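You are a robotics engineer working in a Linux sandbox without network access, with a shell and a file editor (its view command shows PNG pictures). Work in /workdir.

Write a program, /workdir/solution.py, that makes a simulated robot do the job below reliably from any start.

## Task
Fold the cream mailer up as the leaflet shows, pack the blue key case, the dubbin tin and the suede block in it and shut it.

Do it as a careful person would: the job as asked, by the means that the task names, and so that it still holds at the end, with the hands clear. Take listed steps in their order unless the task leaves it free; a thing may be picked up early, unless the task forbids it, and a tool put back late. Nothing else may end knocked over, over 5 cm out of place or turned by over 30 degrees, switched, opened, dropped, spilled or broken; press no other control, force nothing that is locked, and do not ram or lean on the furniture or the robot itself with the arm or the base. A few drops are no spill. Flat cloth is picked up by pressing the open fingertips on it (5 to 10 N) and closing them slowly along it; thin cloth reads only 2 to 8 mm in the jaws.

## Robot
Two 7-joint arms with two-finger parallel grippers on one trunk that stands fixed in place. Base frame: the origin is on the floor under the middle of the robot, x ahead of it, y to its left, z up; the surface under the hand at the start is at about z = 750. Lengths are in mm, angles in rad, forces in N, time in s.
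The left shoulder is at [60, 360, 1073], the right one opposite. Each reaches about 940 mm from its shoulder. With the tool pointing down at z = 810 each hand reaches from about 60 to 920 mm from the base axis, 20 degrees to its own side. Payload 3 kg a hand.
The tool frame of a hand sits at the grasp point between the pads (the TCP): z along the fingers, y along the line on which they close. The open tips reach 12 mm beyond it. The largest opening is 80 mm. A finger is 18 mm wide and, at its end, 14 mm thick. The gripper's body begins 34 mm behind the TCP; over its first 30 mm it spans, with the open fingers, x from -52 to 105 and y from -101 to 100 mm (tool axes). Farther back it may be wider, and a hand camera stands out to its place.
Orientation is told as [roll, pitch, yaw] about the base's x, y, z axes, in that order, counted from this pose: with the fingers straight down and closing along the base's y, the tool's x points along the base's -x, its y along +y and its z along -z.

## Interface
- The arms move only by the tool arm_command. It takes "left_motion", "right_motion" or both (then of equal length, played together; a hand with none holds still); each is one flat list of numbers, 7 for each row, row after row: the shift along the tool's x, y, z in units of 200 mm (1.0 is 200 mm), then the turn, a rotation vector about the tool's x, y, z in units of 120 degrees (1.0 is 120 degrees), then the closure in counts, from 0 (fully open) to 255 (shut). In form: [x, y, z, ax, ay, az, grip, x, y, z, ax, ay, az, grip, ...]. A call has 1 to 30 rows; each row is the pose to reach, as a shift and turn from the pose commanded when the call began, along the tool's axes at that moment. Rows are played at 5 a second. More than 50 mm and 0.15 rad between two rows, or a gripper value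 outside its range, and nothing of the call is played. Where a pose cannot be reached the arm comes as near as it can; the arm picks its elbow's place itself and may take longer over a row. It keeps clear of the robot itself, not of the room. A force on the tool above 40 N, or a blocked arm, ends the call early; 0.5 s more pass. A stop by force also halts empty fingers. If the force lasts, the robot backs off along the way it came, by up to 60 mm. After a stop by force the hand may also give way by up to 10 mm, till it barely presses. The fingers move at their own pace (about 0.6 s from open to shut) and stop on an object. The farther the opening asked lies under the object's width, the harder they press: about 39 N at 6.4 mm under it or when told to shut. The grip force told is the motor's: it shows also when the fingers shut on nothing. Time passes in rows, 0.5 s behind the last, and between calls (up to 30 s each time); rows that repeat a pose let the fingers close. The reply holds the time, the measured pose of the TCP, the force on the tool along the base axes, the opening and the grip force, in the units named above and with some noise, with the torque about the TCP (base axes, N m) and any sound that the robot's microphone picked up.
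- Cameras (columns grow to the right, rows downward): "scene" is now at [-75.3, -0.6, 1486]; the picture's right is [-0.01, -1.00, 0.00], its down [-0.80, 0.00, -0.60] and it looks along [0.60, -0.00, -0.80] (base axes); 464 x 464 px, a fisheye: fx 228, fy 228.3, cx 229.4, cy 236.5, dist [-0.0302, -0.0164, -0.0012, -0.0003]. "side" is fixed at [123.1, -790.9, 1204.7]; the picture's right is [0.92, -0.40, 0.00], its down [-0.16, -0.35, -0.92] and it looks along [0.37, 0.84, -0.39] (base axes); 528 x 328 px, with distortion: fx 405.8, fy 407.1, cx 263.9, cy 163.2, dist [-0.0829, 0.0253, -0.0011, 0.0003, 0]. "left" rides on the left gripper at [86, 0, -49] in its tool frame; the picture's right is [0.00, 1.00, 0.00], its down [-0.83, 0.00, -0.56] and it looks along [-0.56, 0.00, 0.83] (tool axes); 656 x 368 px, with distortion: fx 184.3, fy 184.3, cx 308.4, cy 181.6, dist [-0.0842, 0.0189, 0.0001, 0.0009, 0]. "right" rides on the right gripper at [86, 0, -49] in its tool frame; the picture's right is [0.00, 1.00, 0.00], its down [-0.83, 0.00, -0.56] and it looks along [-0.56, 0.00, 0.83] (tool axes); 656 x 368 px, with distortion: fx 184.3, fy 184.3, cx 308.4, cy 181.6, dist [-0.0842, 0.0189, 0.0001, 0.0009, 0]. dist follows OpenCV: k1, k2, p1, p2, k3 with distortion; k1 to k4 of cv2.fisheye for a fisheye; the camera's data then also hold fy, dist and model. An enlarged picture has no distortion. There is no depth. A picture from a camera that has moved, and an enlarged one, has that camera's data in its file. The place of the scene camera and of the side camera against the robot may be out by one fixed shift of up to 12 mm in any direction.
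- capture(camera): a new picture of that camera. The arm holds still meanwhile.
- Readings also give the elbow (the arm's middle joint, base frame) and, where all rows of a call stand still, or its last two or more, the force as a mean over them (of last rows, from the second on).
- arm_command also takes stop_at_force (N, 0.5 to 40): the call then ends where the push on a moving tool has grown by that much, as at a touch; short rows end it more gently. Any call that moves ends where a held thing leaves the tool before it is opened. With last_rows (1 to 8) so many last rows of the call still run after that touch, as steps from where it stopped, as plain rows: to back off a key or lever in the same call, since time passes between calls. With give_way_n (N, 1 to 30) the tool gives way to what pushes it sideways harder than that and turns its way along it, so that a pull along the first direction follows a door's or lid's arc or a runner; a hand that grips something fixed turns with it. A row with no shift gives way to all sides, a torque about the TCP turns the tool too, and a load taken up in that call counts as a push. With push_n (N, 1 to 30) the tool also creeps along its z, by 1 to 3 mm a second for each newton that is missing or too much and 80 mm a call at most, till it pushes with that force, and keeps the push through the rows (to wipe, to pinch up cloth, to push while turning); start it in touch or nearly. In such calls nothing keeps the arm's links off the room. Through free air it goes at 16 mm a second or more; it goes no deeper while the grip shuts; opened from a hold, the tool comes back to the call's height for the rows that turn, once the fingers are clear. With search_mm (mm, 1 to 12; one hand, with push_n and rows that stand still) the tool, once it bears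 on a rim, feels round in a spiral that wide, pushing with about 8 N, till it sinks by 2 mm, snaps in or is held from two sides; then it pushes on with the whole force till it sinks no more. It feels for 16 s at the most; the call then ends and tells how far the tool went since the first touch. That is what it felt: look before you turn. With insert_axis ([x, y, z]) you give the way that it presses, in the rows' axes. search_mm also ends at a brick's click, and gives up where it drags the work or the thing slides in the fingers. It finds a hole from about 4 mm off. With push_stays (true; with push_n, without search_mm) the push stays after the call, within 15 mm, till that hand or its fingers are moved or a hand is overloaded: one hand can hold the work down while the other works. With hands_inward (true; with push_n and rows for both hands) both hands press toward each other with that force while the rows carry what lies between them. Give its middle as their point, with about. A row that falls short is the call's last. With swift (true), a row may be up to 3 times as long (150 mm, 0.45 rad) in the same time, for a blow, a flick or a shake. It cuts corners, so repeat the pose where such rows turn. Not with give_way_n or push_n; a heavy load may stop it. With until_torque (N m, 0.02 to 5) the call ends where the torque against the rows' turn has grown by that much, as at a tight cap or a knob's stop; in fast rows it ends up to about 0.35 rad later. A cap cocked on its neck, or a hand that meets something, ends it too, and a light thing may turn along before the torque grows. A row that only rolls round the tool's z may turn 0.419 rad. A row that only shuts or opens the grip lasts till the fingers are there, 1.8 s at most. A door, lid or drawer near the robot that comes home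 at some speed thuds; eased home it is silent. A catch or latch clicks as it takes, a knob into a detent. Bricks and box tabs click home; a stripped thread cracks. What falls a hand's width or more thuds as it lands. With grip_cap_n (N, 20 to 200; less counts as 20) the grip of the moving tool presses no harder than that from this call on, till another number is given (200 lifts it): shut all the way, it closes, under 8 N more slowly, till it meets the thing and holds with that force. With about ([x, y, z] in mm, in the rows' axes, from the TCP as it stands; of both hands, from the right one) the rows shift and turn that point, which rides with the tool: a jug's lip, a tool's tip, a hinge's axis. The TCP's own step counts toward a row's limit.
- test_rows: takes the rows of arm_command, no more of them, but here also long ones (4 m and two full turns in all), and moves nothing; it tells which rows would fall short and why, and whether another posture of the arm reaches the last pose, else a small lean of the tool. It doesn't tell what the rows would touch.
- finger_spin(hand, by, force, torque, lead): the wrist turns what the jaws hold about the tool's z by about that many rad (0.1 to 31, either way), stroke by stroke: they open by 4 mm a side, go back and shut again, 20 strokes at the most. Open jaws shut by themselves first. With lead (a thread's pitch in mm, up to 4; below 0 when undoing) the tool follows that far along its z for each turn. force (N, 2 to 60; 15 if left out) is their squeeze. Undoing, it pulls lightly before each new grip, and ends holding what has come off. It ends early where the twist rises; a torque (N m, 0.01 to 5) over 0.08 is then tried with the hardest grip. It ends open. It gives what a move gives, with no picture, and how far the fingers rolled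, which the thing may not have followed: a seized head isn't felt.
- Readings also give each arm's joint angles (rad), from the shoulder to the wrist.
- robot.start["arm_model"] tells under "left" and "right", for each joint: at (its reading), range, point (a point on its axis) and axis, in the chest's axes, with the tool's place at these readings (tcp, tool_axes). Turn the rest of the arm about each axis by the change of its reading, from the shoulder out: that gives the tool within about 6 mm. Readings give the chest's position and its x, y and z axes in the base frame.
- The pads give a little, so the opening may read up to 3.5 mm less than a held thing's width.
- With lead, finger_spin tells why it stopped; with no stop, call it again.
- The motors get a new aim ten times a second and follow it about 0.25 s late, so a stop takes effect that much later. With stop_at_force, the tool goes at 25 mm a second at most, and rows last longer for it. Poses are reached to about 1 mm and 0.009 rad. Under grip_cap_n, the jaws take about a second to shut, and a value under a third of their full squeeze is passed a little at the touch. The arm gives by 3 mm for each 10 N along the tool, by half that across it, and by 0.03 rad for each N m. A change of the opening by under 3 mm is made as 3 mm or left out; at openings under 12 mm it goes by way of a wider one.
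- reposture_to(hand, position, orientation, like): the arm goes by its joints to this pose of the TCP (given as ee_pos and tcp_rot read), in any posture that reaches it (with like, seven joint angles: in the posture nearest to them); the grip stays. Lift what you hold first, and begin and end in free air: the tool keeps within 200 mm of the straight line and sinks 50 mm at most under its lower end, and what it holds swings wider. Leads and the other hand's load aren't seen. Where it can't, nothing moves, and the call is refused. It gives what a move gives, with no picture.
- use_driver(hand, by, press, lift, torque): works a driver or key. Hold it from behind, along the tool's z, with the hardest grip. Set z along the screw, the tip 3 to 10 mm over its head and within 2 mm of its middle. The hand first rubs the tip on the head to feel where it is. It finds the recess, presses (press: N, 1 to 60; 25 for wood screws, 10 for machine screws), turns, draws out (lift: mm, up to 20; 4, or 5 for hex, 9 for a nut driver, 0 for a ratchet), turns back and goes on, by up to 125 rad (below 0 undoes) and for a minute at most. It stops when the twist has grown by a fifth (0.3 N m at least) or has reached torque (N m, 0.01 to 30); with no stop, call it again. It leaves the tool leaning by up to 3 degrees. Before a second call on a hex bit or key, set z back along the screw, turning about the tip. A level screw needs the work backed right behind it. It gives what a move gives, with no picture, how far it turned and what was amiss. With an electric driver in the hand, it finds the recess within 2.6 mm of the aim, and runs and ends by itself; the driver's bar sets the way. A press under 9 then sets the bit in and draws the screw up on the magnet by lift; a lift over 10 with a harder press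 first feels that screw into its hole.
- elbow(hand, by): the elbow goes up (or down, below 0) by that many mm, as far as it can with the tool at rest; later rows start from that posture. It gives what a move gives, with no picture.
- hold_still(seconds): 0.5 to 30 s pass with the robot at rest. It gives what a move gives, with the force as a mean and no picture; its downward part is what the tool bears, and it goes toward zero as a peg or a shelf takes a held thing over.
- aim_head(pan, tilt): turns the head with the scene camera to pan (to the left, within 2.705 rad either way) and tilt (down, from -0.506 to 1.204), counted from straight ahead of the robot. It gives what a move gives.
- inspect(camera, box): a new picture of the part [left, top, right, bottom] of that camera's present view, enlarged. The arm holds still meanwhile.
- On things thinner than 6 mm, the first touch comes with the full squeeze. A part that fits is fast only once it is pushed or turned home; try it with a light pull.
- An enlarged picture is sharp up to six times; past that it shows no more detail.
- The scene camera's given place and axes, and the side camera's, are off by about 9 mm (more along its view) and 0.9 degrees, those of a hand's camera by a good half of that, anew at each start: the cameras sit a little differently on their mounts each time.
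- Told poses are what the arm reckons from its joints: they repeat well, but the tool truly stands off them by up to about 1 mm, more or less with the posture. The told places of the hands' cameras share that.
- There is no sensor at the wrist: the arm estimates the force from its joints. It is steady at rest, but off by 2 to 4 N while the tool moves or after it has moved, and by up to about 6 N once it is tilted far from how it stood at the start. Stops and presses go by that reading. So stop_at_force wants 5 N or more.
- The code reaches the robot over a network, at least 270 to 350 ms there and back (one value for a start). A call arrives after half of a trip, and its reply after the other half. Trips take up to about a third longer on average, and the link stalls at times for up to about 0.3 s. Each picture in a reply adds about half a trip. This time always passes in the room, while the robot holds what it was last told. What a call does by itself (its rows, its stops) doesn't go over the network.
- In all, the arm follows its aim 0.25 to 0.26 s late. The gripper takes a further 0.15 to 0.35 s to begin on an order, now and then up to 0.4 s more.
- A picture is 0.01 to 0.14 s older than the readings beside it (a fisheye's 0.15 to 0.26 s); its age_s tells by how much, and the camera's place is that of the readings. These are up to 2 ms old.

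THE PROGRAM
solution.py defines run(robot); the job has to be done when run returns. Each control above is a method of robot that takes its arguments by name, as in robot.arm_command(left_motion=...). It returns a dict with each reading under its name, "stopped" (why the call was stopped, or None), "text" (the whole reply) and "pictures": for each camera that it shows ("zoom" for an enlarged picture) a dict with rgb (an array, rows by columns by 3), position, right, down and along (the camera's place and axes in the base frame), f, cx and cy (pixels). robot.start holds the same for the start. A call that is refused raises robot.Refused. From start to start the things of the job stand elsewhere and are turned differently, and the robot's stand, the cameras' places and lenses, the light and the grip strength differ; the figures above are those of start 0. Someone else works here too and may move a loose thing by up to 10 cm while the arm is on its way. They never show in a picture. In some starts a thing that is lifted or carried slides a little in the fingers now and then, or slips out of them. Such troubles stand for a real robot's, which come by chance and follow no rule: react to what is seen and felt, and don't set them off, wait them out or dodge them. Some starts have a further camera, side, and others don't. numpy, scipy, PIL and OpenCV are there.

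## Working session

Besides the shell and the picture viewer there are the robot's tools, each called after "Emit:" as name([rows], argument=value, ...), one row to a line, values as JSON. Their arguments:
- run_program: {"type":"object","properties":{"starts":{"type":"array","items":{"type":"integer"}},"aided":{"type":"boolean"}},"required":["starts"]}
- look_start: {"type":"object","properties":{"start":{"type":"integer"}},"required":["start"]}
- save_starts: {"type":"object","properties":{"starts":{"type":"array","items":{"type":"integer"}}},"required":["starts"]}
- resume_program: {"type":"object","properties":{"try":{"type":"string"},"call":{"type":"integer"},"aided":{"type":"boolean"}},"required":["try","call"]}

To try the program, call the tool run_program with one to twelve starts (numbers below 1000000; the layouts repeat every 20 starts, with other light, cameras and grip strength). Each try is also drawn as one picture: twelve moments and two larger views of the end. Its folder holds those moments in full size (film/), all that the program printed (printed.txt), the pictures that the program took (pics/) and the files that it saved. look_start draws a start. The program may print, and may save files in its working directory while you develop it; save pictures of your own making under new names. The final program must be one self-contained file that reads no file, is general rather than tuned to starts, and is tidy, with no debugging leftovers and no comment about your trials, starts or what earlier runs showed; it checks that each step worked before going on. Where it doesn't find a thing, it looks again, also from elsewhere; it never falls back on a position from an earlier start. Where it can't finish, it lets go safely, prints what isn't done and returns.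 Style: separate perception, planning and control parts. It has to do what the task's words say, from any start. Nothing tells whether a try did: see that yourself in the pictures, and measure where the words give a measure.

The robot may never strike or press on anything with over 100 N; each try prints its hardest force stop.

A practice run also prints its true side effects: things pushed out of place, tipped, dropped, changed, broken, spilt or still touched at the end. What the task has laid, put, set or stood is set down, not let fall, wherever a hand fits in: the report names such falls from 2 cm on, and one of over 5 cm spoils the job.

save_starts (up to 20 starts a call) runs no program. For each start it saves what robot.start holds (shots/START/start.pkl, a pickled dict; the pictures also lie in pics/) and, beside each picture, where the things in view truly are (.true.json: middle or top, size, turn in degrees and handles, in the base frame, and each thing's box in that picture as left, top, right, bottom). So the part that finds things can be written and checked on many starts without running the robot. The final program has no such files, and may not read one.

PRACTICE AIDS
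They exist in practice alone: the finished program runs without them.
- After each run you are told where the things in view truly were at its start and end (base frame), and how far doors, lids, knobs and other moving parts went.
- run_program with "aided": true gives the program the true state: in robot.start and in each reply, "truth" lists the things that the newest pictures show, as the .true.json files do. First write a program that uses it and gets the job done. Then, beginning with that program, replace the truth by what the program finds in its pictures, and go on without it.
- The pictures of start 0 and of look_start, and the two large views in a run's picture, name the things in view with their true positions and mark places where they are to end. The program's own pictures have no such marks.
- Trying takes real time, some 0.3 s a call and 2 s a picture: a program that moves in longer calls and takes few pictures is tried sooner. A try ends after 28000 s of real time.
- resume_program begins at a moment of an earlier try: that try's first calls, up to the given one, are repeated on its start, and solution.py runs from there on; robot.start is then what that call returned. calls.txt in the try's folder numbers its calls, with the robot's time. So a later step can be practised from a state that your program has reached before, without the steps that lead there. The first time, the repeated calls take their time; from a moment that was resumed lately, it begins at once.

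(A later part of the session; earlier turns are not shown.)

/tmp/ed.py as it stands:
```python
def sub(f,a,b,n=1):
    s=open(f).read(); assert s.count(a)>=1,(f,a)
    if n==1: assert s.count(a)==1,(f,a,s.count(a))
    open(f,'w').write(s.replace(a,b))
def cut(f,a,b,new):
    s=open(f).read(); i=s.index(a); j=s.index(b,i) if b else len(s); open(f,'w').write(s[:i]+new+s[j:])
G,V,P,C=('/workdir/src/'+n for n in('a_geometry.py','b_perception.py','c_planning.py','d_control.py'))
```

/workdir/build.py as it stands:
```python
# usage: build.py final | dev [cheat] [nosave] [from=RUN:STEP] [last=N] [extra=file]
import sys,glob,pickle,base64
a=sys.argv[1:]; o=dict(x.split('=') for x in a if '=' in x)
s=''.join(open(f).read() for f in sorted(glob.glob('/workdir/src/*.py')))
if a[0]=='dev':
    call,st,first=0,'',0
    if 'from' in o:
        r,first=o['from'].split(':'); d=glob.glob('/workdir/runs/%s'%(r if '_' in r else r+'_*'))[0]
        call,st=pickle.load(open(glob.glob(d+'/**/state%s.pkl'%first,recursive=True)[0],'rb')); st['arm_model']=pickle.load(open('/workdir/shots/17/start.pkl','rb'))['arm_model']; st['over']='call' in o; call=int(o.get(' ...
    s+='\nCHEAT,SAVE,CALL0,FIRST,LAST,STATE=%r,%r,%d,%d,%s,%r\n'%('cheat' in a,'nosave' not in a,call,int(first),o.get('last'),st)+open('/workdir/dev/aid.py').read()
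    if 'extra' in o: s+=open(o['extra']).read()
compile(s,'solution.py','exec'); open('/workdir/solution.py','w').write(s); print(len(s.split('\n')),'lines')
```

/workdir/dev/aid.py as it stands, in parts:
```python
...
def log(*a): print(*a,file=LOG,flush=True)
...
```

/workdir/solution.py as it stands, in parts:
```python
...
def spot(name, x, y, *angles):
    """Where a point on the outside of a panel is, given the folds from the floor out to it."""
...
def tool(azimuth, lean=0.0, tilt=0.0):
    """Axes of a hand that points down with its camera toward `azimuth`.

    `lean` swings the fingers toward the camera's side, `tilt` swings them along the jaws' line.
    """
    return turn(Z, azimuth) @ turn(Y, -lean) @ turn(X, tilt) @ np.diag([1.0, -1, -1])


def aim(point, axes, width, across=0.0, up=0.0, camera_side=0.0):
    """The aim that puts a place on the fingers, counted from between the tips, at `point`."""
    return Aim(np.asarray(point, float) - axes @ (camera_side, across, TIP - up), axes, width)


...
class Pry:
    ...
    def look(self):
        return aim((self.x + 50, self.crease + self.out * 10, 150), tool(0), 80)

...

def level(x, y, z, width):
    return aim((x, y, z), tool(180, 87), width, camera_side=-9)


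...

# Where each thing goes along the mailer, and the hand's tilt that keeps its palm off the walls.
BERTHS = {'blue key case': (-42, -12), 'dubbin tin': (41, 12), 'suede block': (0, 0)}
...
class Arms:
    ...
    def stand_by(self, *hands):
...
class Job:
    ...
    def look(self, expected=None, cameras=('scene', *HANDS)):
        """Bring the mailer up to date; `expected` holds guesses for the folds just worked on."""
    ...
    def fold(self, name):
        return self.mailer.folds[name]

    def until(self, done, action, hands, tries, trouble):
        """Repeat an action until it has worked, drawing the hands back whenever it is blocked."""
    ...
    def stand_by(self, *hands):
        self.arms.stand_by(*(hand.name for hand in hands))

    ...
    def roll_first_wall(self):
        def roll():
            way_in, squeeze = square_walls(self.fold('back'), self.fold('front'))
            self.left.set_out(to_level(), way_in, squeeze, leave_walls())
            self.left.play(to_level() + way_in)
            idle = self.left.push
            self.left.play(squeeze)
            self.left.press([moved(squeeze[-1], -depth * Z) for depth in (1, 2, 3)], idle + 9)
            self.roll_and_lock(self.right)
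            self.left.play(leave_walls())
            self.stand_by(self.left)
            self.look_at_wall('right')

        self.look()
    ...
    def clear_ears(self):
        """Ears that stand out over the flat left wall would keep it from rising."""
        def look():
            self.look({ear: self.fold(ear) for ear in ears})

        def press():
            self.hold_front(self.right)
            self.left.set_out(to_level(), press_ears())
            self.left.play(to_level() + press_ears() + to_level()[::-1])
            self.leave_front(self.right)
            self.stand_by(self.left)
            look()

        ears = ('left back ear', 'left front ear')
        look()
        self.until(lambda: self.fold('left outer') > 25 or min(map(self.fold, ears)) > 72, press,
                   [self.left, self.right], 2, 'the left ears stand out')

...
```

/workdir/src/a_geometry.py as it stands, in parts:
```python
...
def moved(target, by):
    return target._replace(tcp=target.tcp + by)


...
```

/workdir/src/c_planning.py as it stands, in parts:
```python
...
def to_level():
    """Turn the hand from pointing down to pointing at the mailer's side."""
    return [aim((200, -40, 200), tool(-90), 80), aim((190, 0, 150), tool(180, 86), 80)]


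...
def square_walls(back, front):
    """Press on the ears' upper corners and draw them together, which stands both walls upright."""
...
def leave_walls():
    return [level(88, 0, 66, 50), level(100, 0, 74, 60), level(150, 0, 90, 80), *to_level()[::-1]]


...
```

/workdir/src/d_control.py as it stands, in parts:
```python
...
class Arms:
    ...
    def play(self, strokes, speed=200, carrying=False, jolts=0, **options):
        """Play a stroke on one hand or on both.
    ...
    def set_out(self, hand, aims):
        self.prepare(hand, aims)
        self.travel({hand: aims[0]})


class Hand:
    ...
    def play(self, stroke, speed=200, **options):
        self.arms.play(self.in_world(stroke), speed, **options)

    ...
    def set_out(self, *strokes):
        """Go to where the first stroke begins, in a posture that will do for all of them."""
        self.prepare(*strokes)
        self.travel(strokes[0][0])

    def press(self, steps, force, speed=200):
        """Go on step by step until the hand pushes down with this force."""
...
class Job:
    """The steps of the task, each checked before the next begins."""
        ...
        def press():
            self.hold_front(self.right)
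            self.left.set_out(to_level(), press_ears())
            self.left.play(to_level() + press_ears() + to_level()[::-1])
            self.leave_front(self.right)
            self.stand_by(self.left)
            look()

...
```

```bash
cd /workdir; sed -n '/STEP 6/,$p' runs/071_start247/log.txt | sed -E 's/ (r[bfIOT]|T)=[0-9]+(\[[-+0-9]+\])?//g' | cut -c1-190
```

```text
== STEP 6 roll the left wall over (call 445)
   look 2s s0.59 at (493.3 -5.0 -88.0) err (0.1 -0.0 -0.0) B=87 F=86 lb=63 lf=68
#450 933s reposture right (45 -32 -36 133 -4 70 -76) (41 -31 -33 134 -1 70 -78) (40 -30 -32 134 -1 70 -79) 
#452 936s hold_front:2129 R(102.2 -58.8 123.5)(1 1 0) w54.1 | (-0 1 1) y0 t0 B=87 F=87 lb=62 lf=67 
#453 939s hold_front:2130 R(59.8 -56.5 38.0)(2 2 1) w2.9 g30 | (1 1 2) y0 t0 B=87 F=89 lb=62 lf=68 
#454 942s reposture left (24 -27 -19 134 7 70 -86) (80 -60 -57 131 -35 81 -49) (82 -61 -57 131 -37 82 -48) 
#455 test left hand would fall short: row 20, 21, 22, 23, 24, 25, 26, 27, 28, 29, 30 (row 20: joint 5, 6 at its end (1 is at the shoulder); short by 1.0 mm and 0.262 rad; another p
#456 947s reposture left (82 -61 -57 131 -37 82 -48) (-65 -45 50 130 46 91 -119) (-60 -41 48 130 43 87 -116) 
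#457 test left hand would fall short: row 20, 21, 22, 23, 24, 25, 26, 27, 28, 29, 30 (row 20: joint 5, 7 at its end (1 is at the shoulder); short by 4.0 mm and 1.571 rad; another p
#458 950s reposture left (-60 -41 48 130 43 87 -116) (-20 -26 18 133 24 75 -100) (-17 -26 16 133 23 74 -99) 
#459 test left hand would fall short: row 20, 21, 22, 23, 24, 25, 26, 27, 28, 29, 30 (row 20: joint 5, 6 at its end (1 is at the shoulder); short by 3.0 mm and 0.244 rad; another p
#460 952s reposture left (-17 -26 16 133 23 74 -99) (13 -25 -9 133 12 71 -90) (13 -25 -9 134 11 71 -89) 
#461 test left hand would fall short: row 20, 21, 22, 23, 24, 25, 26, 27, 28, 29, 30 (row 20: joint 5, 6 at its end (1 is at the shoulder); short by 3.0 mm and 0.244 rad; another p
#462 955s reposture left (13 -25 -9 134 11 71 -89) (80 -60 -57 131 -35 81 -49) (82 -62 -57 131 -37 82 -48) 
#463 test left hand would fall short: row 20, 21, 22, 23, 24, 25, 26, 27, 28, 29, 30 (row 20: joint 5, 6 at its end (1 is at the shoulder); short by 2.0 mm and 0.262 rad; another p
#464 959s clear_ears:2242 L(-200.5 -40.8 199.5)(1 0 0) w80.0 | (1 -0 2) y0 t0 B=87 F=89 lb=62 lf=68 
#465 966s clear_ears:2242 L(-149.4 -0.2 99.4)(1 -1 4) w56.0 | (-0 -0 2) y0 t0 B=88 F=89 lb=79 lf=86 
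#466 970s clear_ears:2242 L(-200.8 -39.5 200.3)(0 0 -1) w80.0 | (-0 -0 2) y0 t0 B=88 F=90 lb=78 lf=86 
#467 973s leave_front:2133 R(109.4 -56.8 124.1)(1 1 -1) w55.7 | (1 -0 1) y0 t0 B=88 F=90 lf=86 
#468 977s stand_by:1621 R(290.9 -22.9 388.0)(1 2 0) w79.7 | (1 -0 1) y0 t0 B=88 F=90 lb=78 lf=86 
#469 980s stand_by:1621 L(-303.5 -3.4 387.9)(3 0 1) w80.0 | (1 -0 1) y0 t0 lb=78 lf=86 
   look 3s s0.59 at (492.7 -5.9 -87.6) err (-0.1 -0.7 0.4) B=88 F=88 lb=79 lf=87
#475 990s hold_front:2129 R(104.2 -58.3 122.3)(1 1 0) w53.8 | (0 0 1) y-0 t0 B=88 F=90 lb=78 lf=86 
#476 994s hold_front:2130 R(59.4 -56.6 37.6)(3 2 0) w2.9 g30 | (0 -1 2) y1 t0 B=88 F=90 lb=78 lf=86 
#477 996s reposture left (81 -61 -57 131 -36 82 -49) (29 -27 -23 134 5 70 -84) (28 -27 -22 134 5 70 -84) 
#479 1000s raise_flat_wall:2140 L(-239.1 -10.5 90.5)(1 -1 3) w0.0 g23 | (0 -1 2) y1 t0 B=88 F=90 
#480 1002s raise_flat_wall:2141 L(-238.7 -9.2 46.2)(1 -0 1) w0.0 g23 R(68.2 -56.4 43.9)(-0 2 -1) w2.9 g30 | (2 -1 21) y1 t12 B=88 F=90 lf=86 
#481 1003s raise_flat_wall:2143 L(-216.0 -10.0 44.6)(1 -1 2) w0.0 g24 | (2 -1 20) y1 t12 B=88 F=90 lb=78 lf=86 
#482 1004s raise_flat_wall:2144 L(-204.9 -9.3 44.6)(0 0 1) w0.0 g24 R(59.9 -55.6 38.1)(4 1 -1) w2.9 g31 | (0 1 2) y1 t0 B=88 F=90 lI=9 lO=20 lT=9 lb=78 lf=86 
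#483 1007s raise_flat_wall:2146 L(-94.0 -9.5 106.2)(-0 1 2) w0.0 g23 | (0 0 2) y1 t0 F=89 lI=6 lO=90 lT=7 lb=90 lf=90 
#484 1010s lift:2200 L(-250.3 -19.3 160.3)(-0 2 -1) w0.0 g23 | (0 -1 2) y1 t0 B=87 F=89 lI=1 lT=1 lf=86 
#485 1014s leave_front:2133 R(108.7 -56.4 123.6)(1 2 -1) w56.0 | (0 -1 1) y1 t0 B=87 F=89 lI=1 lT=1 
#486 1016s stand_by:1621 R(290.4 -23.8 388.9)(1 2 -0) w80.0 | (0 -1 1) y1 t0 B=87 F=89 lI=1 lO=41 lT=1 lb=83 lf=86 
#487 1020s stand_by:1621 L(-303.0 0.5 389.1)(2 1 -0) w80.0 | (0 -1 1) y1 t0 lI=1 lO=41 lT=1 lb=83 
   look 3s s0.59 at (492.4 -5.9 -87.2) err (0.3 0.1 -0.2) B=88 F=88 lI=1 lO=40 lT=2 lb=79[-3] lf=87
#493 1030s hold_front:2129 R(103.5 -57.2 122.6)(1 2 0) w54.1 | (0 -0 1) y0 t0 B=87 F=89 lb=83 lf=86 
#494 1034s hold_front:2130 R(60.2 -57.0 37.7)(1 1 1) w2.9 g30 | (1 -0 2) y0 t0 B=87 F=89 lO=41 lb=83 lf=86 
#495 1036s reposture left (52 -35 -41 134 -8 70 -73) (29 -27 -23 134 5 70 -84) (28 -27 -22 134 5 69 -84) 
#497 1040s roll_and_lock:2184 L(-249.5 -20.9 160.6)(1 -0 -1) w0.0 g23 | (1 -0 2) y0 t0 B=87 F=90 lI=1 lT=1 lf=86 
#498 1045s roll_and_lock:2185 L(-80.9 -9.6 65.0)(2 -0 2) w51.8 | (0 -0 2) y0 t0 B=87 F=90 lI=12 lO=90 lT=67 lb=89 lf=89 
#499 1050s roll_and_lock:2186 L(-88.9 -9.5 31.3)(4 -2 6) w9.6 g20 | (1 -0 2) y-1 t0 B=88 F=90 lI=109 lO=89 lT=69 lb=89 lf=89 
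#500 1053s lock:2158 L(-87.8 -9.6 18.8)(7 -1 4) w16.0 | (-1 -0 2) y0 t0 B=88 F=90 lI=97 lO=89 lT=74 lb=89 lf=89 
#501 1055s lock:2159 L(-89.5 -9.3 18.9)(2 -1 5) w9.3 g21 | (1 -0 2) y0 t0 B=87 F=90 lI=107 lO=89 lT=73 lb=89 lf=89 
#502 1057s lock:2164 L(-89.7 -9.4 18.8)(3 1 2) w9.3 g21 | (1 -0 2) y0 t0 B=87 F=90 lI=106 lO=89 lT=74 lb=89 lf=89 
#503 1059s lock:2165 L(-89.5 -9.4 18.4)(2 -0 0) w15.4 | (0 -0 2) y0 t0 B=87 F=90 lI=100 lO=89 lT=78 lb=89 lf=89 
#504 1061s lock:2167 L(-88.4 -9.4 17.1)(0 -3 18) w15.4 | (0 -0 2) y0 t0 B=89 F=90 lI=91 lO=90 lT=89 lb=90 lf=90 heard: click, click 
#505 1062s lock:2168 L(-88.2 -9.3 17.0)(-1 -4 23) w15.4 | (0 -0 2) y0 t0 B=89 F=90 lI=90 lO=90 lT=89 lb=90 lf=90 
#506 1063s lock:2168 L(-88.1 -9.2 17.0)(-2 -6 28) w15.4 | (1 -0 2) y0 t0 B=89 F=90 lI=90 lO=90 lT=90 lb=90 lf=90 
#507 1066s roll_and_lock:2188 L(-99.8 -19.8 109.6)(1 1 -3) w50.2 | (0 -0 2) y0 t0 F=90 lI=90 lO=89 lT=89 lb=89 lf=89 
#508 1069s stand_by:1621 L(-303.3 3.0 387.6)(1 1 -0) w80.0 | (0 -0 2) y0 t0 B=89 F=90 lI=90 lO=89 lT=89 lf=89 
#509 1072s leave_front:2133 R(109.6 -56.9 123.8)(3 1 -2) w55.7 | (0 -0 1) y0 t0 B=89 F=90 lI=90 lT=89 lf=89 
#510 1076s stand_by:1621 R(290.2 -26.3 387.5)(1 1 -1) w79.7 | (0 -0 1) y0 t0 lI=90 lO=89 lT=89 lb=89 
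   look 6s s0.59 at (492.2 -7.2 -87.2) err (0.9 0.1 -0.2) B=90 F=88 lI=90 lO=89 lT=89 lb=81[-8] lf=83
```

```bash
cd /workdir && python3 build.py dev from=069_start247:5 call=299 last=6
```

```text
resume 069_start247 call 299
2513 lines
```

Emit:
resume_program(try="068_start247", call=299, aided=true)

```text
start 247: the program ran to its end; ended at 692 s after 46 calls; force stops 1, the hardest at 40 N; side effects: none; picture: runs/072_start247/film.png
truly, at the start (base frame, mm): cream mailer middle [464.0, -6.0, 751.0], turned -105.0 degrees; blue key case middle [643.0, 181.0, 758.0], turned 70.0 degrees; cream mailer inside top [468.0, -7.0, 753.0], turned -105.0 degrees; dubbin tin middle [640.0, -297.0, 758.0], turned -144.0 degrees; suede block middle [524.0, -262.0, 758.0], turned -22.0 degrees; cream mailer right inner wall middle [415.0, -191.0, 751.0], turned to 0.0 degrees (shut 90.0, open 0.0); cream mailer right back ear middle [517.0, -140.0, 751.0], turned to 0.0 degrees (shut 90.0, open 0.0); cream mailer right wall top middle [424.0, -159.0, 751.0], turned to 0.0 degrees (shut 90.0, open 0.0); cream mailer right lid wing middle [605.0, -152.0, 751.0], turned to 0.0 degrees (shut 90.0, open 0.0); cream mailer right outer wall middle [432.0, -126.0, 751.0], turned to -0.0 degrees (shut 90.0, open 0.0); cream mailer left wall top middle [505.0, 146.0, 751.0], turned to 0.0 degrees (shut 90.0, open 0.0); cream mailer left inner wall middle [514.0, 178.0, 751.0], turned to 0.0 degrees (shut 90.0, open 0.0); cream mailer left outer wall middle [497.0, 113.0, 751.0], turned to -0.0 degrees (shut 90.0, open 0.0); cream mailer left front ear middle [411.0, 127.0, 751.0], turned to -0.0 degrees (shut 90.0, open 0.0); cream mailer left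 back ear middle [577.0, 82.0, 751.0], turned to 0.0 degrees (shut 90.0, open 0.0); cream mailer right front ear middle [352.0, -95.0, 751.0], turned to -0.0 degrees (shut 90.0, open 0.0)
truly, at the end (base frame, mm): cream mailer middle [495.0, 4.0, 751.0], turned -89.0 degrees; blue key case middle [645.0, 279.0, 758.0], turned -180.0 degrees; cream mailer inside top [499.0, 4.0, 753.0], turned -89.0 degrees; dubbin tin middle [640.0, -297.0, 758.0], turned -144.0 degrees; suede block middle [526.0, -281.0, 758.0], turned -1.0 degrees; cream mailer left lid wing middle [555.0, 109.0, 868.0], turned to 0.2 degrees (shut 90.0, open 0.0); cream mailer right lid wing middle [558.0, -100.0, 868.0], turned to 0.2 degrees (shut 90.0, open 0.0); cream mailer tuck flap middle [548.0, 5.0, 946.0], turned to 30.0 degrees (shut 90.0, open 0.0); cream mailer right wall top middle [496.0, -86.0, 813.0], turned to 89.9 degrees (shut 90.0, open 0.0); cream mailer left inner wall middle [492.0, 195.0, 752.0], turned to 0.0 degrees (shut 90.0, open 0.0); cream mailer lid middle [557.0, 5.0, 867.0], turned to -0.6 degrees (shut 90.0, open 0.0); cream mailer left wall top middle [492.0, 162.0, 752.0], turned to -0.1 degrees (shut 90.0, open 0.0); cream mailer right outer wall middle [496.0, -90.0, 782.0], turned to 89.5 degrees (shut 90.0, open 0.0); cream mailer left front ear middle [460.0, 95.0, 782.0], turned to 86.9 degrees (shut 90.0, open 0.0); cream mailer left back ear middle [526.0, 99.0, 782.0], turned to 79.0 degrees (shut 90.0, open 0.0); cream mailer right front ear middle [463.0, -87.0, 782.0], turned to 89.5 degrees (shut 90.0, open 0.0)
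truly, parts that move: cream mailer right inner wall turns from 90 (shut) to 0 (open) degrees: 0 at the start, 0 to 108.8 on the way, 89.5 at the end; cream mailer right back ear turns from 90 (shut) to 0 (open) degrees: 0 at the start, -17.2 to 148.9 on the way, 89.5 at the end; cream mailer right wall top turns from 90 (shut) to 0 (open) degrees: 0 at the start, -0.1 to 89.9 on the way, 89.9 at the end; cream mailer right lid wing turns from 90 (shut) to 0 (open) degrees: 0 at the start, 0 to 0.2 on the way, 0.2 at the end; cream mailer right outer wall turns from 90 (shut) to 0 (open) degrees: -0 at the start, -0 to 90.4 on the way, 89.5 at the end; cream mailer left wall top turns from 90 (shut) to 0 (open) degrees: 0 at the start, -0.2 to 0 on the way, -0.1 at the end; cream mailer left inner wall turns from 90 (shut) to 0 (open) degrees: 0 at the start, 0 to 0.2 on the way, 0 at the end; cream mailer left outer wall turns from 90 (shut) to 0 (open) degrees: -0 at the start, -0 to 11.6 on the way, 0.5 at the end
OK 691 s, real 145 s
```

```bash
cd /workdir; sed -n '/STEP 5/,$p' runs/072_start247/log.txt | sed -E 's/ (T)=[0-9]+(\[[-+0-9]+\])?//g' | grep -v -E 'reposture|test' | cut -c1-190
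```

```text
== STEP 5 roll the right wall over (call 310)
   look 2s s0.62 at (494.3 2.8 -89.5) err (-0.2 -1.2 0.5) B=69 F=79 lb=79 lf=87 rO=42 rT=2 rb=77 rf=85
#325 639s roll:2212 L(-200.3 -40.2 199.5)(1 0 -1) w80.0 | (-0 1 1) y-1 t0 B=69 F=79 lb=78 lf=86 rf=85 
#326 644s roll:2213 L(-87.3 5.4 76.4)(2 -3 3) w80.0 | (-0 1 1) y-1 t0 B=69 F=79 lb=78 lf=86 rf=85 
#327 646s roll:2215 L(-87.8 2.1 69.0)(1 1 15) w49.6 | (-0 1 1) y0 t0 B=86 F=86 lb=77 lf=85 rf=85 
#330 653s roll_and_lock:2184 L(-87.8 1.6 69.0)(1 1 15) w49.6 R(249.2 -21.1 160.9)(1 0 1) w0.0 g22 | (-0 1 1) y0 t0 B=86 F=85 lb=76 lf=85 rI=1 rT=1 
#331 658s roll_and_lock:2185 L(-86.6 1.1 69.0)(4 -0 14) w49.6 R(81.8 -10.9 62.7)(2 1 4) w52.2 | (-0 1 1) y0 t0 lb=80 lf=88 rI=11 rO=90 rT=73 rb=90 rf=90 
#332 664s roll_and_lock:2186 L(-87.4 1.0 68.9)(1 1 14) w49.6 R(88.4 -10.6 29.7)(-4 1 7) w9.0 g26 | (-2 1 1) y0 t0 F=86 lb=81 lf=89 rI=108 rO=89 rT=71 rb=89 rf=89 
#333 666s lock:2158 L(-87.4 1.0 68.9)(1 1 14) w49.6 R(88.6 -11.0 20.1)(0 -2 14) w15.4 | (-2 1 1) y0 t0 F=86 lb=81 lf=89 rI=106 rO=89 rT=69 rb=89 rf=89 
#334 668s lock:2159 L(-87.3 0.9 68.8)(2 1 14) w49.6 R(89.1 -10.6 20.2)(1 -2 15) w9.0 g20 | (-1 1 1) y0 t0 F=86 lb=80 lf=87 rI=108 rO=89 rT=71 rb=89 rf=89 
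#335 670s lock:2164 L(-87.3 0.9 68.8)(2 1 14) w49.6 R(89.1 -10.3 19.1)(-1 -1 10) w9.3 g20 | (-1 1 1) y0 t0 F=87 lb=80 lf=87 rI=99 rO=89 rT=80 rb=89 rf=89 heard: click, click 
#336 672s lock:2165 L(-87.3 0.9 68.8)(2 0 14) w49.3 R(89.2 -10.6 19.2)(0 1 2) w15.4 | (-1 1 1) y0 t0 F=87 lb=80 lf=87 rI=98 rO=89 rT=80 rb=89 rf=89 
#337 674s lock:2167 L(-87.3 0.9 68.8)(2 2 13) w49.3 R(87.9 -10.2 17.5)(1 -7 26) w15.4 | (-1 1 1) y0 t0 F=87 lb=80 lf=87 rI=90 rO=90 rT=89 rb=90 rf=90 
#338 677s roll_and_lock:2188 L(-87.4 0.9 68.7)(1 1 13) w49.3 R(100.6 -20.4 107.3)(0 1 -1) w50.2 | (-1 1 1) y0 t0 lb=79 lf=87 rI=89 rO=89 rT=89 rb=89 rf=89 
#339 681s stand_by:1621 L(-87.4 1.0 68.7)(2 1 14) w49.3 R(298.7 -17.2 386.3)(1 0 0) w80.0 | (-1 1 1) y0 t0 B=87 F=87 lb=79 lf=87 rI=89 
#340 686s roll:2218 L(-200.1 -39.1 200.4)(2 1 -2) w80.0 | (-1 1 1) y0 t0 B=87 F=87 lb=79 lf=86 rT=89 
#341 689s stand_by:1621 L(-294.5 -12.1 387.8)(2 -1 0) w80.0 | (-1 1 1) y0 t0 lb=79 lf=86 rO=89 rT=89 rf=89 
   look 9s s0.58 at (494.5 3.7 -88.9) err (0.3 -0.2 0.1) B=87 F=86 L=-1 lb=79 lf=87 rI=88 rO=89 rT=90 rb=91 rf=90
```

```bash
cd /workdir && cat > /tmp/x2.py <<'E'

def _steps(self):
    def test():
        first=True
        for d in ((0,-3,0),(0,3,0),(0,-2,1.5),(0,2,-1.5),(0,2,1.5),(3,0,0),(0,0,0)):
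            log('offset',d)
            way_in, squeeze = square_walls(SPY.true['back']['now'], SPY.true['front']['now'])
            way_in=[moved(t,np.array(d,float)) for t in way_in]; squeeze=[moved(t,np.array(d,float)) for t in squeeze]
            if first:
                self.left.set_out(to_level(), way_in, squeeze, leave_walls()); self.left.play(to_level()); first=False
            self.left.play(way_in)
            idle = self.left.push
            self.left.play(squeeze)
            self.left.press([moved(squeeze[-1], -depth * Z) for depth in (1, 2, 3)], idle + 9)
            self.left.play(leave_walls()[:3])
    return [('t', test)]*12
Job.steps=_steps
E
python3 build.py dev from=069_start247:5 call=299 last=6 extra=/tmp/x2.py
```

```text
resume 069_start247 call 299
2530 lines
```

Emit:
resume_program(try="068_start247", call=299, aided=true)

```text
start 247: the program ran to its end; ended at 689 s after 48 calls; force stops 0; side effects: none; picture: runs/073_start247/film.png
truly, at the start (base frame, mm): cream mailer middle [464.0, -6.0, 751.0], turned -105.0 degrees; blue key case middle [643.0, 181.0, 758.0], turned 70.0 degrees; cream mailer inside top [468.0, -7.0, 753.0], turned -105.0 degrees; dubbin tin middle [640.0, -297.0, 758.0], turned -144.0 degrees; suede block middle [524.0, -262.0, 758.0], turned -22.0 degrees; cream mailer right inner wall middle [415.0, -191.0, 751.0], turned to 0.0 degrees (shut 90.0, open 0.0); cream mailer right back ear middle [517.0, -140.0, 751.0], turned to 0.0 degrees (shut 90.0, open 0.0); cream mailer right wall top middle [424.0, -159.0, 751.0], turned to 0.0 degrees (shut 90.0, open 0.0); cream mailer right lid wing middle [605.0, -152.0, 751.0], turned to 0.0 degrees (shut 90.0, open 0.0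); cream mailer right outer wall middle [432.0, -126.0, 751.0], turned to -0.0 degrees (shut 90.0, open 0.0); cream mailer left wall top middle [505.0, 146.0, 751.0], turned to 0.0 degrees (shut 90.0, open 0.0); cream mailer left inner wall middle [514.0, 178.0, 751.0], turned to 0.0 degrees (shut 90.0, open 0.0); cream mailer left outer wall middle [497.0, 113.0, 751.0], turned to -0.0 degrees (shut 90.0, open 0.0); cream mailer left front ear middle [411.0, 127.0, 751.0], turned to -0.0 degrees (shut 90.0, open 0.0); cream mailer left back ear middle [577.0, 82.0, 751.0], turned to 0.0 degrees (shut 90.0, open 0.0); cream mailer right front ear middle [352.0, -95.0, 751.0], turned to -0.0 degrees (shut 90.0, open 0.0)
truly, at the end (base frame, mm): cream mailer middle [491.0, 2.0, 751.0], turned -88.0 degrees; blue key case middle [645.0, 279.0, 758.0], turned -180.0 degrees; cream mailer inside top [495.0, 2.0, 753.0], turned -88.0 degrees; dubbin tin middle [640.0, -297.0, 758.0], turned -144.0 degrees; suede block middle [526.0, -281.0, 758.0], turned -1.0 degrees; cream mailer left lid wing middle [562.0, 108.0, 867.0], turned to 0.2 degrees (shut 90.0, open 0.0); cream mailer left wall top middle [487.0, 160.0, 752.0], turned to 0.0 degrees (shut 90.0, open 0.0); cream mailer left back ear middle [525.0, 98.0, 784.0], turned to 78.9 degrees (shut 90.0, open 0.0); cream mailer left inner wall middle [486.0, 193.0, 752.0], turned to 0.1 degrees (shut 90.0, open 0.0); cream mailer left front ear middle [451.0, 93.0, 785.0], turned to 85.2 degrees (shut 90.0, open 0.0); cream mailer left outer wall middle [488.0, 126.0, 752.0], turned to 0.2 degrees (shut 90.0, open 0.0); cream mailer lid middle [565.0, 4.0, 866.0], turned to -0.7 degrees (shut 90.0, open 0.0); cream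 mailer back wall middle [552.0, 4.0, 782.0], turned to 81.5 degrees (shut 90.0, open 0.0); cream mailer front wall middle [429.0, 0.0, 781.0], turned to 79.7 degrees (shut 90.0, open 0.0); cream mailer tuck flap middle [564.0, 4.0, 945.0], turned to 30.0 degrees (shut 90.0, open 0.0); cream mailer right front ear middle [457.0, -91.0, 785.0], turned to 85.7 degrees (shut 90.0, open 0.0)
truly, parts that move: cream mailer right inner wall turns from 90 (shut) to 0 (open) degrees: 0 at the start, 0 to 1.4 on the way, 1.4 at the end; cream mailer right back ear turns from 90 (shut) to 0 (open) degrees: 0 at the start, 0 to 86 on the way, 86 at the end; cream mailer right wall top turns from 90 (shut) to 0 (open) degrees: 0 at the start, 0 to 1.3 on the way, 1.3 at the end; cream mailer right lid wing turns from 90 (shut) to 0 (open) degrees: 0 at the start, 0 to 0.2 on the way, 0.2 at the end; cream mailer right outer wall turns from 90 (shut) to 0 (open) degrees: -0 at the start, -0 to 42.7 on the way, 42.7 at the end; cream mailer left wall top turns from 90 (shut) to 0 (open) degrees: 0 at the start, 0 to 0 on the way, 0 at the end; cream mailer left inner wall turns from 90 (shut) to 0 (open) degrees: 0 at the start, 0 to 0.1 on the way, 0.1 at the end; cream mailer left outer wall turns from 90 (shut) to 0 (open) degrees: -0 at the start, -0 to 0.8 on the way, 0.2 at the end
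OK 689 s, real 105 s
```

```bash
cd /workdir; sed -n '/STEP 5/,$p' runs/073_start247/log.txt | sed -E 's/ (T|rf)=[0-9]+(\[[-+0-9]+\])?//g' | grep -v -E 'reposture| test left' | cut -c1-150
```

```text
== STEP 5 t (call 310)
offset (0, -3, 0)
#321 640s test:2522 L(-200.7 -40.4 200.4)(0 0 -1) w80.0 | (-0 1 1) y-1 t0 B=69 F=79 lb=78 lf=86 
#322 644s test:2522 L(-190.4 0.6 150.2)(3 0 3) w80.0 | (-0 1 1) y-1 t0 B=69 F=79 lb=78 lf=86 
#323 646s test:2523 L(-86.9 1.5 75.6)(-0 -2 3) w80.0 | (-0 1 1) y-1 t0 B=69 F=79 lb=78 lf=86 
#324 649s test:2525 L(-87.0 -1.6 69.6)(1 1 14) w49.9 | (-0 1 1) y-1 t0 B=85 F=85 lb=78 lf=86 
#325 650s test:2527 L(-148.5 -0.5 98.8)(2 -3 3) w80.0 | (-0 1 1) y-1 t0 B=81 F=79 lb=78 lf=85 
offset (0, 3, 0)
#326 652s test:2523 L(-86.8 2.4 75.4)(1 -2 4) w80.0 | (-0 1 1) y-1 t0 B=81 F=79 lb=78 lf=85 
#327 654s test:2525 L(-86.7 3.7 68.4)(1 -1 12) w49.6 | (-0 1 1) y0 t0 B=89 F=88 lb=78 lf=86 rb=84 
#328 656s test:2526 L(-86.7 3.8 68.2)(1 -2 14) w49.3 | (-0 1 1) y0 t0 B=89 F=88 lb=78 lf=86 rb=84 
#329 657s test:2527 L(-149.2 -0.4 98.4)(3 -1 1) w79.7 | (-0 -0 1) y0 t0 B=81 F=79 lb=78 lf=85 
offset (0, -2, 1.5)
#330 659s test:2523 L(-86.7 -2.4 77.5)(1 -1 3) w79.7 | (-0 -0 1) y0 t0 B=81 F=79 lb=78 lf=85 
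#331 661s test:2525 L(-87.0 -1.9 69.7)(2 -2 12) w49.6 | (-0 -0 1) y0 t0 B=84 F=85 lb=78 lf=85 
#332 662s test:2526 L(-87.0 -1.3 69.7)(2 -3 16) w49.3 | (-0 -0 1) y0 t0 B=84 F=85 lb=78 lf=85 
#333 664s test:2527 L(-149.1 -0.4 99.1)(3 -1 4) w79.7 | (-0 -0 1) y0 t0 B=81 F=79 lb=78 lf=85 
offset (0, 2, -1.5)
#334 666s test:2523 L(-86.4 0.9 74.6)(0 -1 3) w79.7 | (-0 -0 1) y0 t0 B=81 F=79 lb=78 lf=85 
#335 668s test:2525 L(-86.6 2.5 67.6)(2 -0 11) w50.2 | (1 -2 1) y0 t0 B=90 F=90 lb=78 lf=85 rb=86 
#336 670s test:2526 L(-86.6 2.6 67.5)(1 -1 14) w49.9 | (1 -2 1) y0 t0 B=90 F=90 lb=78 lf=85 rb=86 
#337 671s test:2527 L(-148.5 -0.3 98.9)(3 -2 1) w80.0 | (1 -2 1) y0 t0 B=81 F=79 lb=77 lf=85 
offset (0, 2, 1.5)
#338 673s test:2523 L(-87.1 1.3 77.2)(1 -1 4) w80.0 | (1 -2 1) y0 t0 B=81 F=79 lb=77 lf=85 
#339 675s test:2525 L(-86.5 2.3 69.3)(4 -1 11) w49.6 | (1 -2 2) y0 t0 B=85 F=85 lb=78 lf=85 
#340 676s test:2526 L(-86.5 2.5 69.2)(2 -2 13) w49.3 | (1 -2 1) y0 t0 B=85 F=85 lb=78 lf=85 
#341 678s test:2527 L(-149.3 -0.4 99.0)(2 -1 4) w79.7 | (1 -2 1) y0 t0 B=81 F=79 lb=78 lf=85 
offset (3, 0, 0)
#342 680s test:2523 L(-90.4 -1.0 75.2)(2 -2 3) w79.7 | (1 -2 1) y0 t0 B=81 F=79 lb=78 lf=85 
#343 682s test:2525 L(-89.9 0.7 68.6)(1 -1 12) w49.9 | (1 -2 1) y0 t0 B=88 F=87 lb=78 lf=85 
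#344 684s test:2527 L(-149.0 -0.5 98.7)(4 -1 2) w80.0 | (1 -2 1) y0 t0 B=81 F=79 lb=78 lf=86 
offset (0, 0, 0)
#345 685s test:2523 L(-87.6 -0.8 76.0)(2 -2 3) w80.0 | (1 -2 1) y0 t0 B=81 F=79 lb=78 lf=86 
#346 688s test:2525 L(-87.1 0.7 68.5)(2 -4 13) w49.3 | (1 -3 1) y1 t0 B=87 F=88 lb=79 lf=85 
#347 689s test:2527 L(-149.5 -0.2 98.6)(2 -1 2) w79.7 | (1 -3 1) y1 t0 B=81 F=79 lb=78 lf=85 
```

```bash
cd /workdir && cat > /tmp/e.py <<'E'
exec(open('/tmp/ed.py').read())
cut(P,'def level(x, y, z, width):','# Where each thing goes','''def from_side(x, y, z, width):
    """The level hand, placed by the lower edge of its fingertips."""
    return aim((x, y, z), tool(180, 87), width, camera_side=-9)


def square_walls(back, front):
    """Press on the ears' upper corners and draw them together, which stands both walls upright."""
    middle = (spot('right back ear', 116.5, 113.9, back, 80)[1]
              + spot('right front ear', 116.5, -113.9, front, 85)[1]) / 2
    squeeze = [from_side(88, middle * (1 - share), 62 - 6.5 * share, 80 - 30 * share)
               for share in (0, 0.2, 0.4, 0.6, 0.8, 1, 1)]
    return ([from_side(x, middle, z, 80) for x, z in ((140, 85), (100, 72), (88, 67))],
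            [from_side(88, middle, 64, 80), *squeeze])


def leave_walls():
    return [from_side(x, 0, z, width)
            for x, z, width in ((88, 66, 50), (100, 74, 60), (150, 90, 80))] + to_level()[::-1]


def press_ears():
    """Push both ears in with the fingertips."""
    way_in = [from_side(150, 0, 90, 56), from_side(135, 0, 50, 56)]
    return way_in + [from_side(x, 0, 50, 56) for x in (110, 100, 92, 86, 86, 86)] + way_in[::-1]


''')
sub(C,'''        def look():
            self.look({ear: self.fold(ear) for ear in ears})
''','''        def look_at_ears():
            self.look({ear: self.fold(ear) for ear in ears})
''')
sub(C,'''            self.stand_by(self.left)
            look()
''','''            self.stand_by(self.left)
            look_at_ears()
''')
sub(C,'''        look()
        self.until(lambda: self.fold('left outer')''','''        look_at_ears()
        self.until(lambda: self.fold('left outer')''')
E
python3 /tmp/e.py && awk 'length>100 {print FILENAME": "FNR}' src/*.py; python3 build.py final && cp -r src src_bak10 && diff solution_068.py solution.py | head -120; sed -n '/^def fit_mailer/,/^def /p' src/b_perception.py
```

```text
2393 lines
1362,1365c1362,1365
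< def square_walls():
<     """Press on the ears' upper corners and draw them together, which stands both walls upright."""
<     def at(x, z, width):
<         return aim((x, 0, z), tool(180, 87), width, camera_side=-9)
---
> def from_side(x, y, z, width):
>     """The level hand, placed by the lower edge of its fingertips."""
>     return aim((x, y, z), tool(180, 87), width, camera_side=-9)
> 
1367,1369c1367,1374
<     return ([at(140, 85, 80), at(100, 72, 80), at(88, 67, 80)],
<             [at(88, z, width) for z, width in ((64, 80), (62, 80), (61, 72), (60, 64), (59, 56),
<                                                (58, 48), (57, 40), (56.5, 40), (56.5, 40))])
---
> def square_walls(back, front):
>     """Press on the ears' upper corners and draw them together, which stands both walls upright."""
>     middle = (spot('right back ear', 116.5, 113.9, back, 80)[1]
>               + spot('right front ear', 116.5, -113.9, front, 85)[1]) / 2
>     squeeze = [from_side(88, middle * (1 - share), 62 - 6.5 * share, 80 - 30 * share)
>                for share in (0, 0.2, 0.4, 0.6, 0.8, 1, 1)]
>     return ([from_side(x, middle, z, 80) for x, z in ((140, 85), (100, 72), (88, 67))],
>             [from_side(88, middle, 64, 80), *squeeze])
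1373,1374c1378,1385
<     return [aim((x, 0, z), tool(180, 87), width, camera_side=-9)
<             for x, z, width in ((88, 66, 40), (100, 74, 60), (150, 90, 80))] + to_level()[::-1]
---
>     return [from_side(x, 0, z, width)
>             for x, z, width in ((88, 66, 50), (100, 74, 60), (150, 90, 80))] + to_level()[::-1]
> 
> 
> def press_ears():
>     """Push both ears in with the fingertips."""
>     way_in = [from_side(150, 0, 90, 56), from_side(135, 0, 50, 56)]
>     return way_in + [from_side(x, 0, 50, 56) for x in (110, 100, 92, 86, 86, 86)] + way_in[::-1]
2202c2213
<             way_in, squeeze = square_walls()
---
>             way_in, squeeze = square_walls(self.fold('back'), self.fold('front'))
2217a2229,2246
>     def clear_ears(self):
>         """Ears that stand out over the flat left wall would keep it from rising."""
>         def look_at_ears():
>             self.look({ear: self.fold(ear) for ear in ears})
> 
>         def press():
>             self.hold_front(self.right)
>             self.left.set_out(to_level(), press_ears())
>             self.left.play(to_level() + press_ears() + to_level()[::-1])
>             self.leave_front(self.right)
>             self.stand_by(self.left)
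>             look_at_ears()
> 
>         ears = ('left back ear', 'left front ear')
>         look_at_ears()
>         self.until(lambda: self.fold('left outer') > 25 or min(map(self.fold, ears)) > 72, press,
>                    [self.left, self.right], 2, 'the left ears stand out')
> 
2224a2254
>         self.clear_ears()
def fit_mailer(guess, views, loose):
    """The mailer that the pictures show; the `loose` folds may be far from those of the guess."""
    def best(starts, reaches):
        return max((refine(start, views, reaches) for start in starts),
                   key=lambda fitted: evidence(fitted, views, 1.5).sum())

    kept = {name: guess.folds[name] for name in PANELS
            if name not in (*loose, 'front', 'back', 'lid')}
    steady = ~CARRIES[[name in loose for name in PANELS]].any(0)
    found = search_place(guess, views[0], steady if steady.sum() > 5 else CARRIES[0])
    mailer = searched = best([guess, found], (6, 4, 2)).folded(kept)
    for name in PANELS:
        if name in loose and 'inner' not in name:
            searched = search_fold(searched, views, name)
    return best([mailer, searched], (3, 2, 1.5, 1.5)).folded(kept)


def share_shown(mailer, views):
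```

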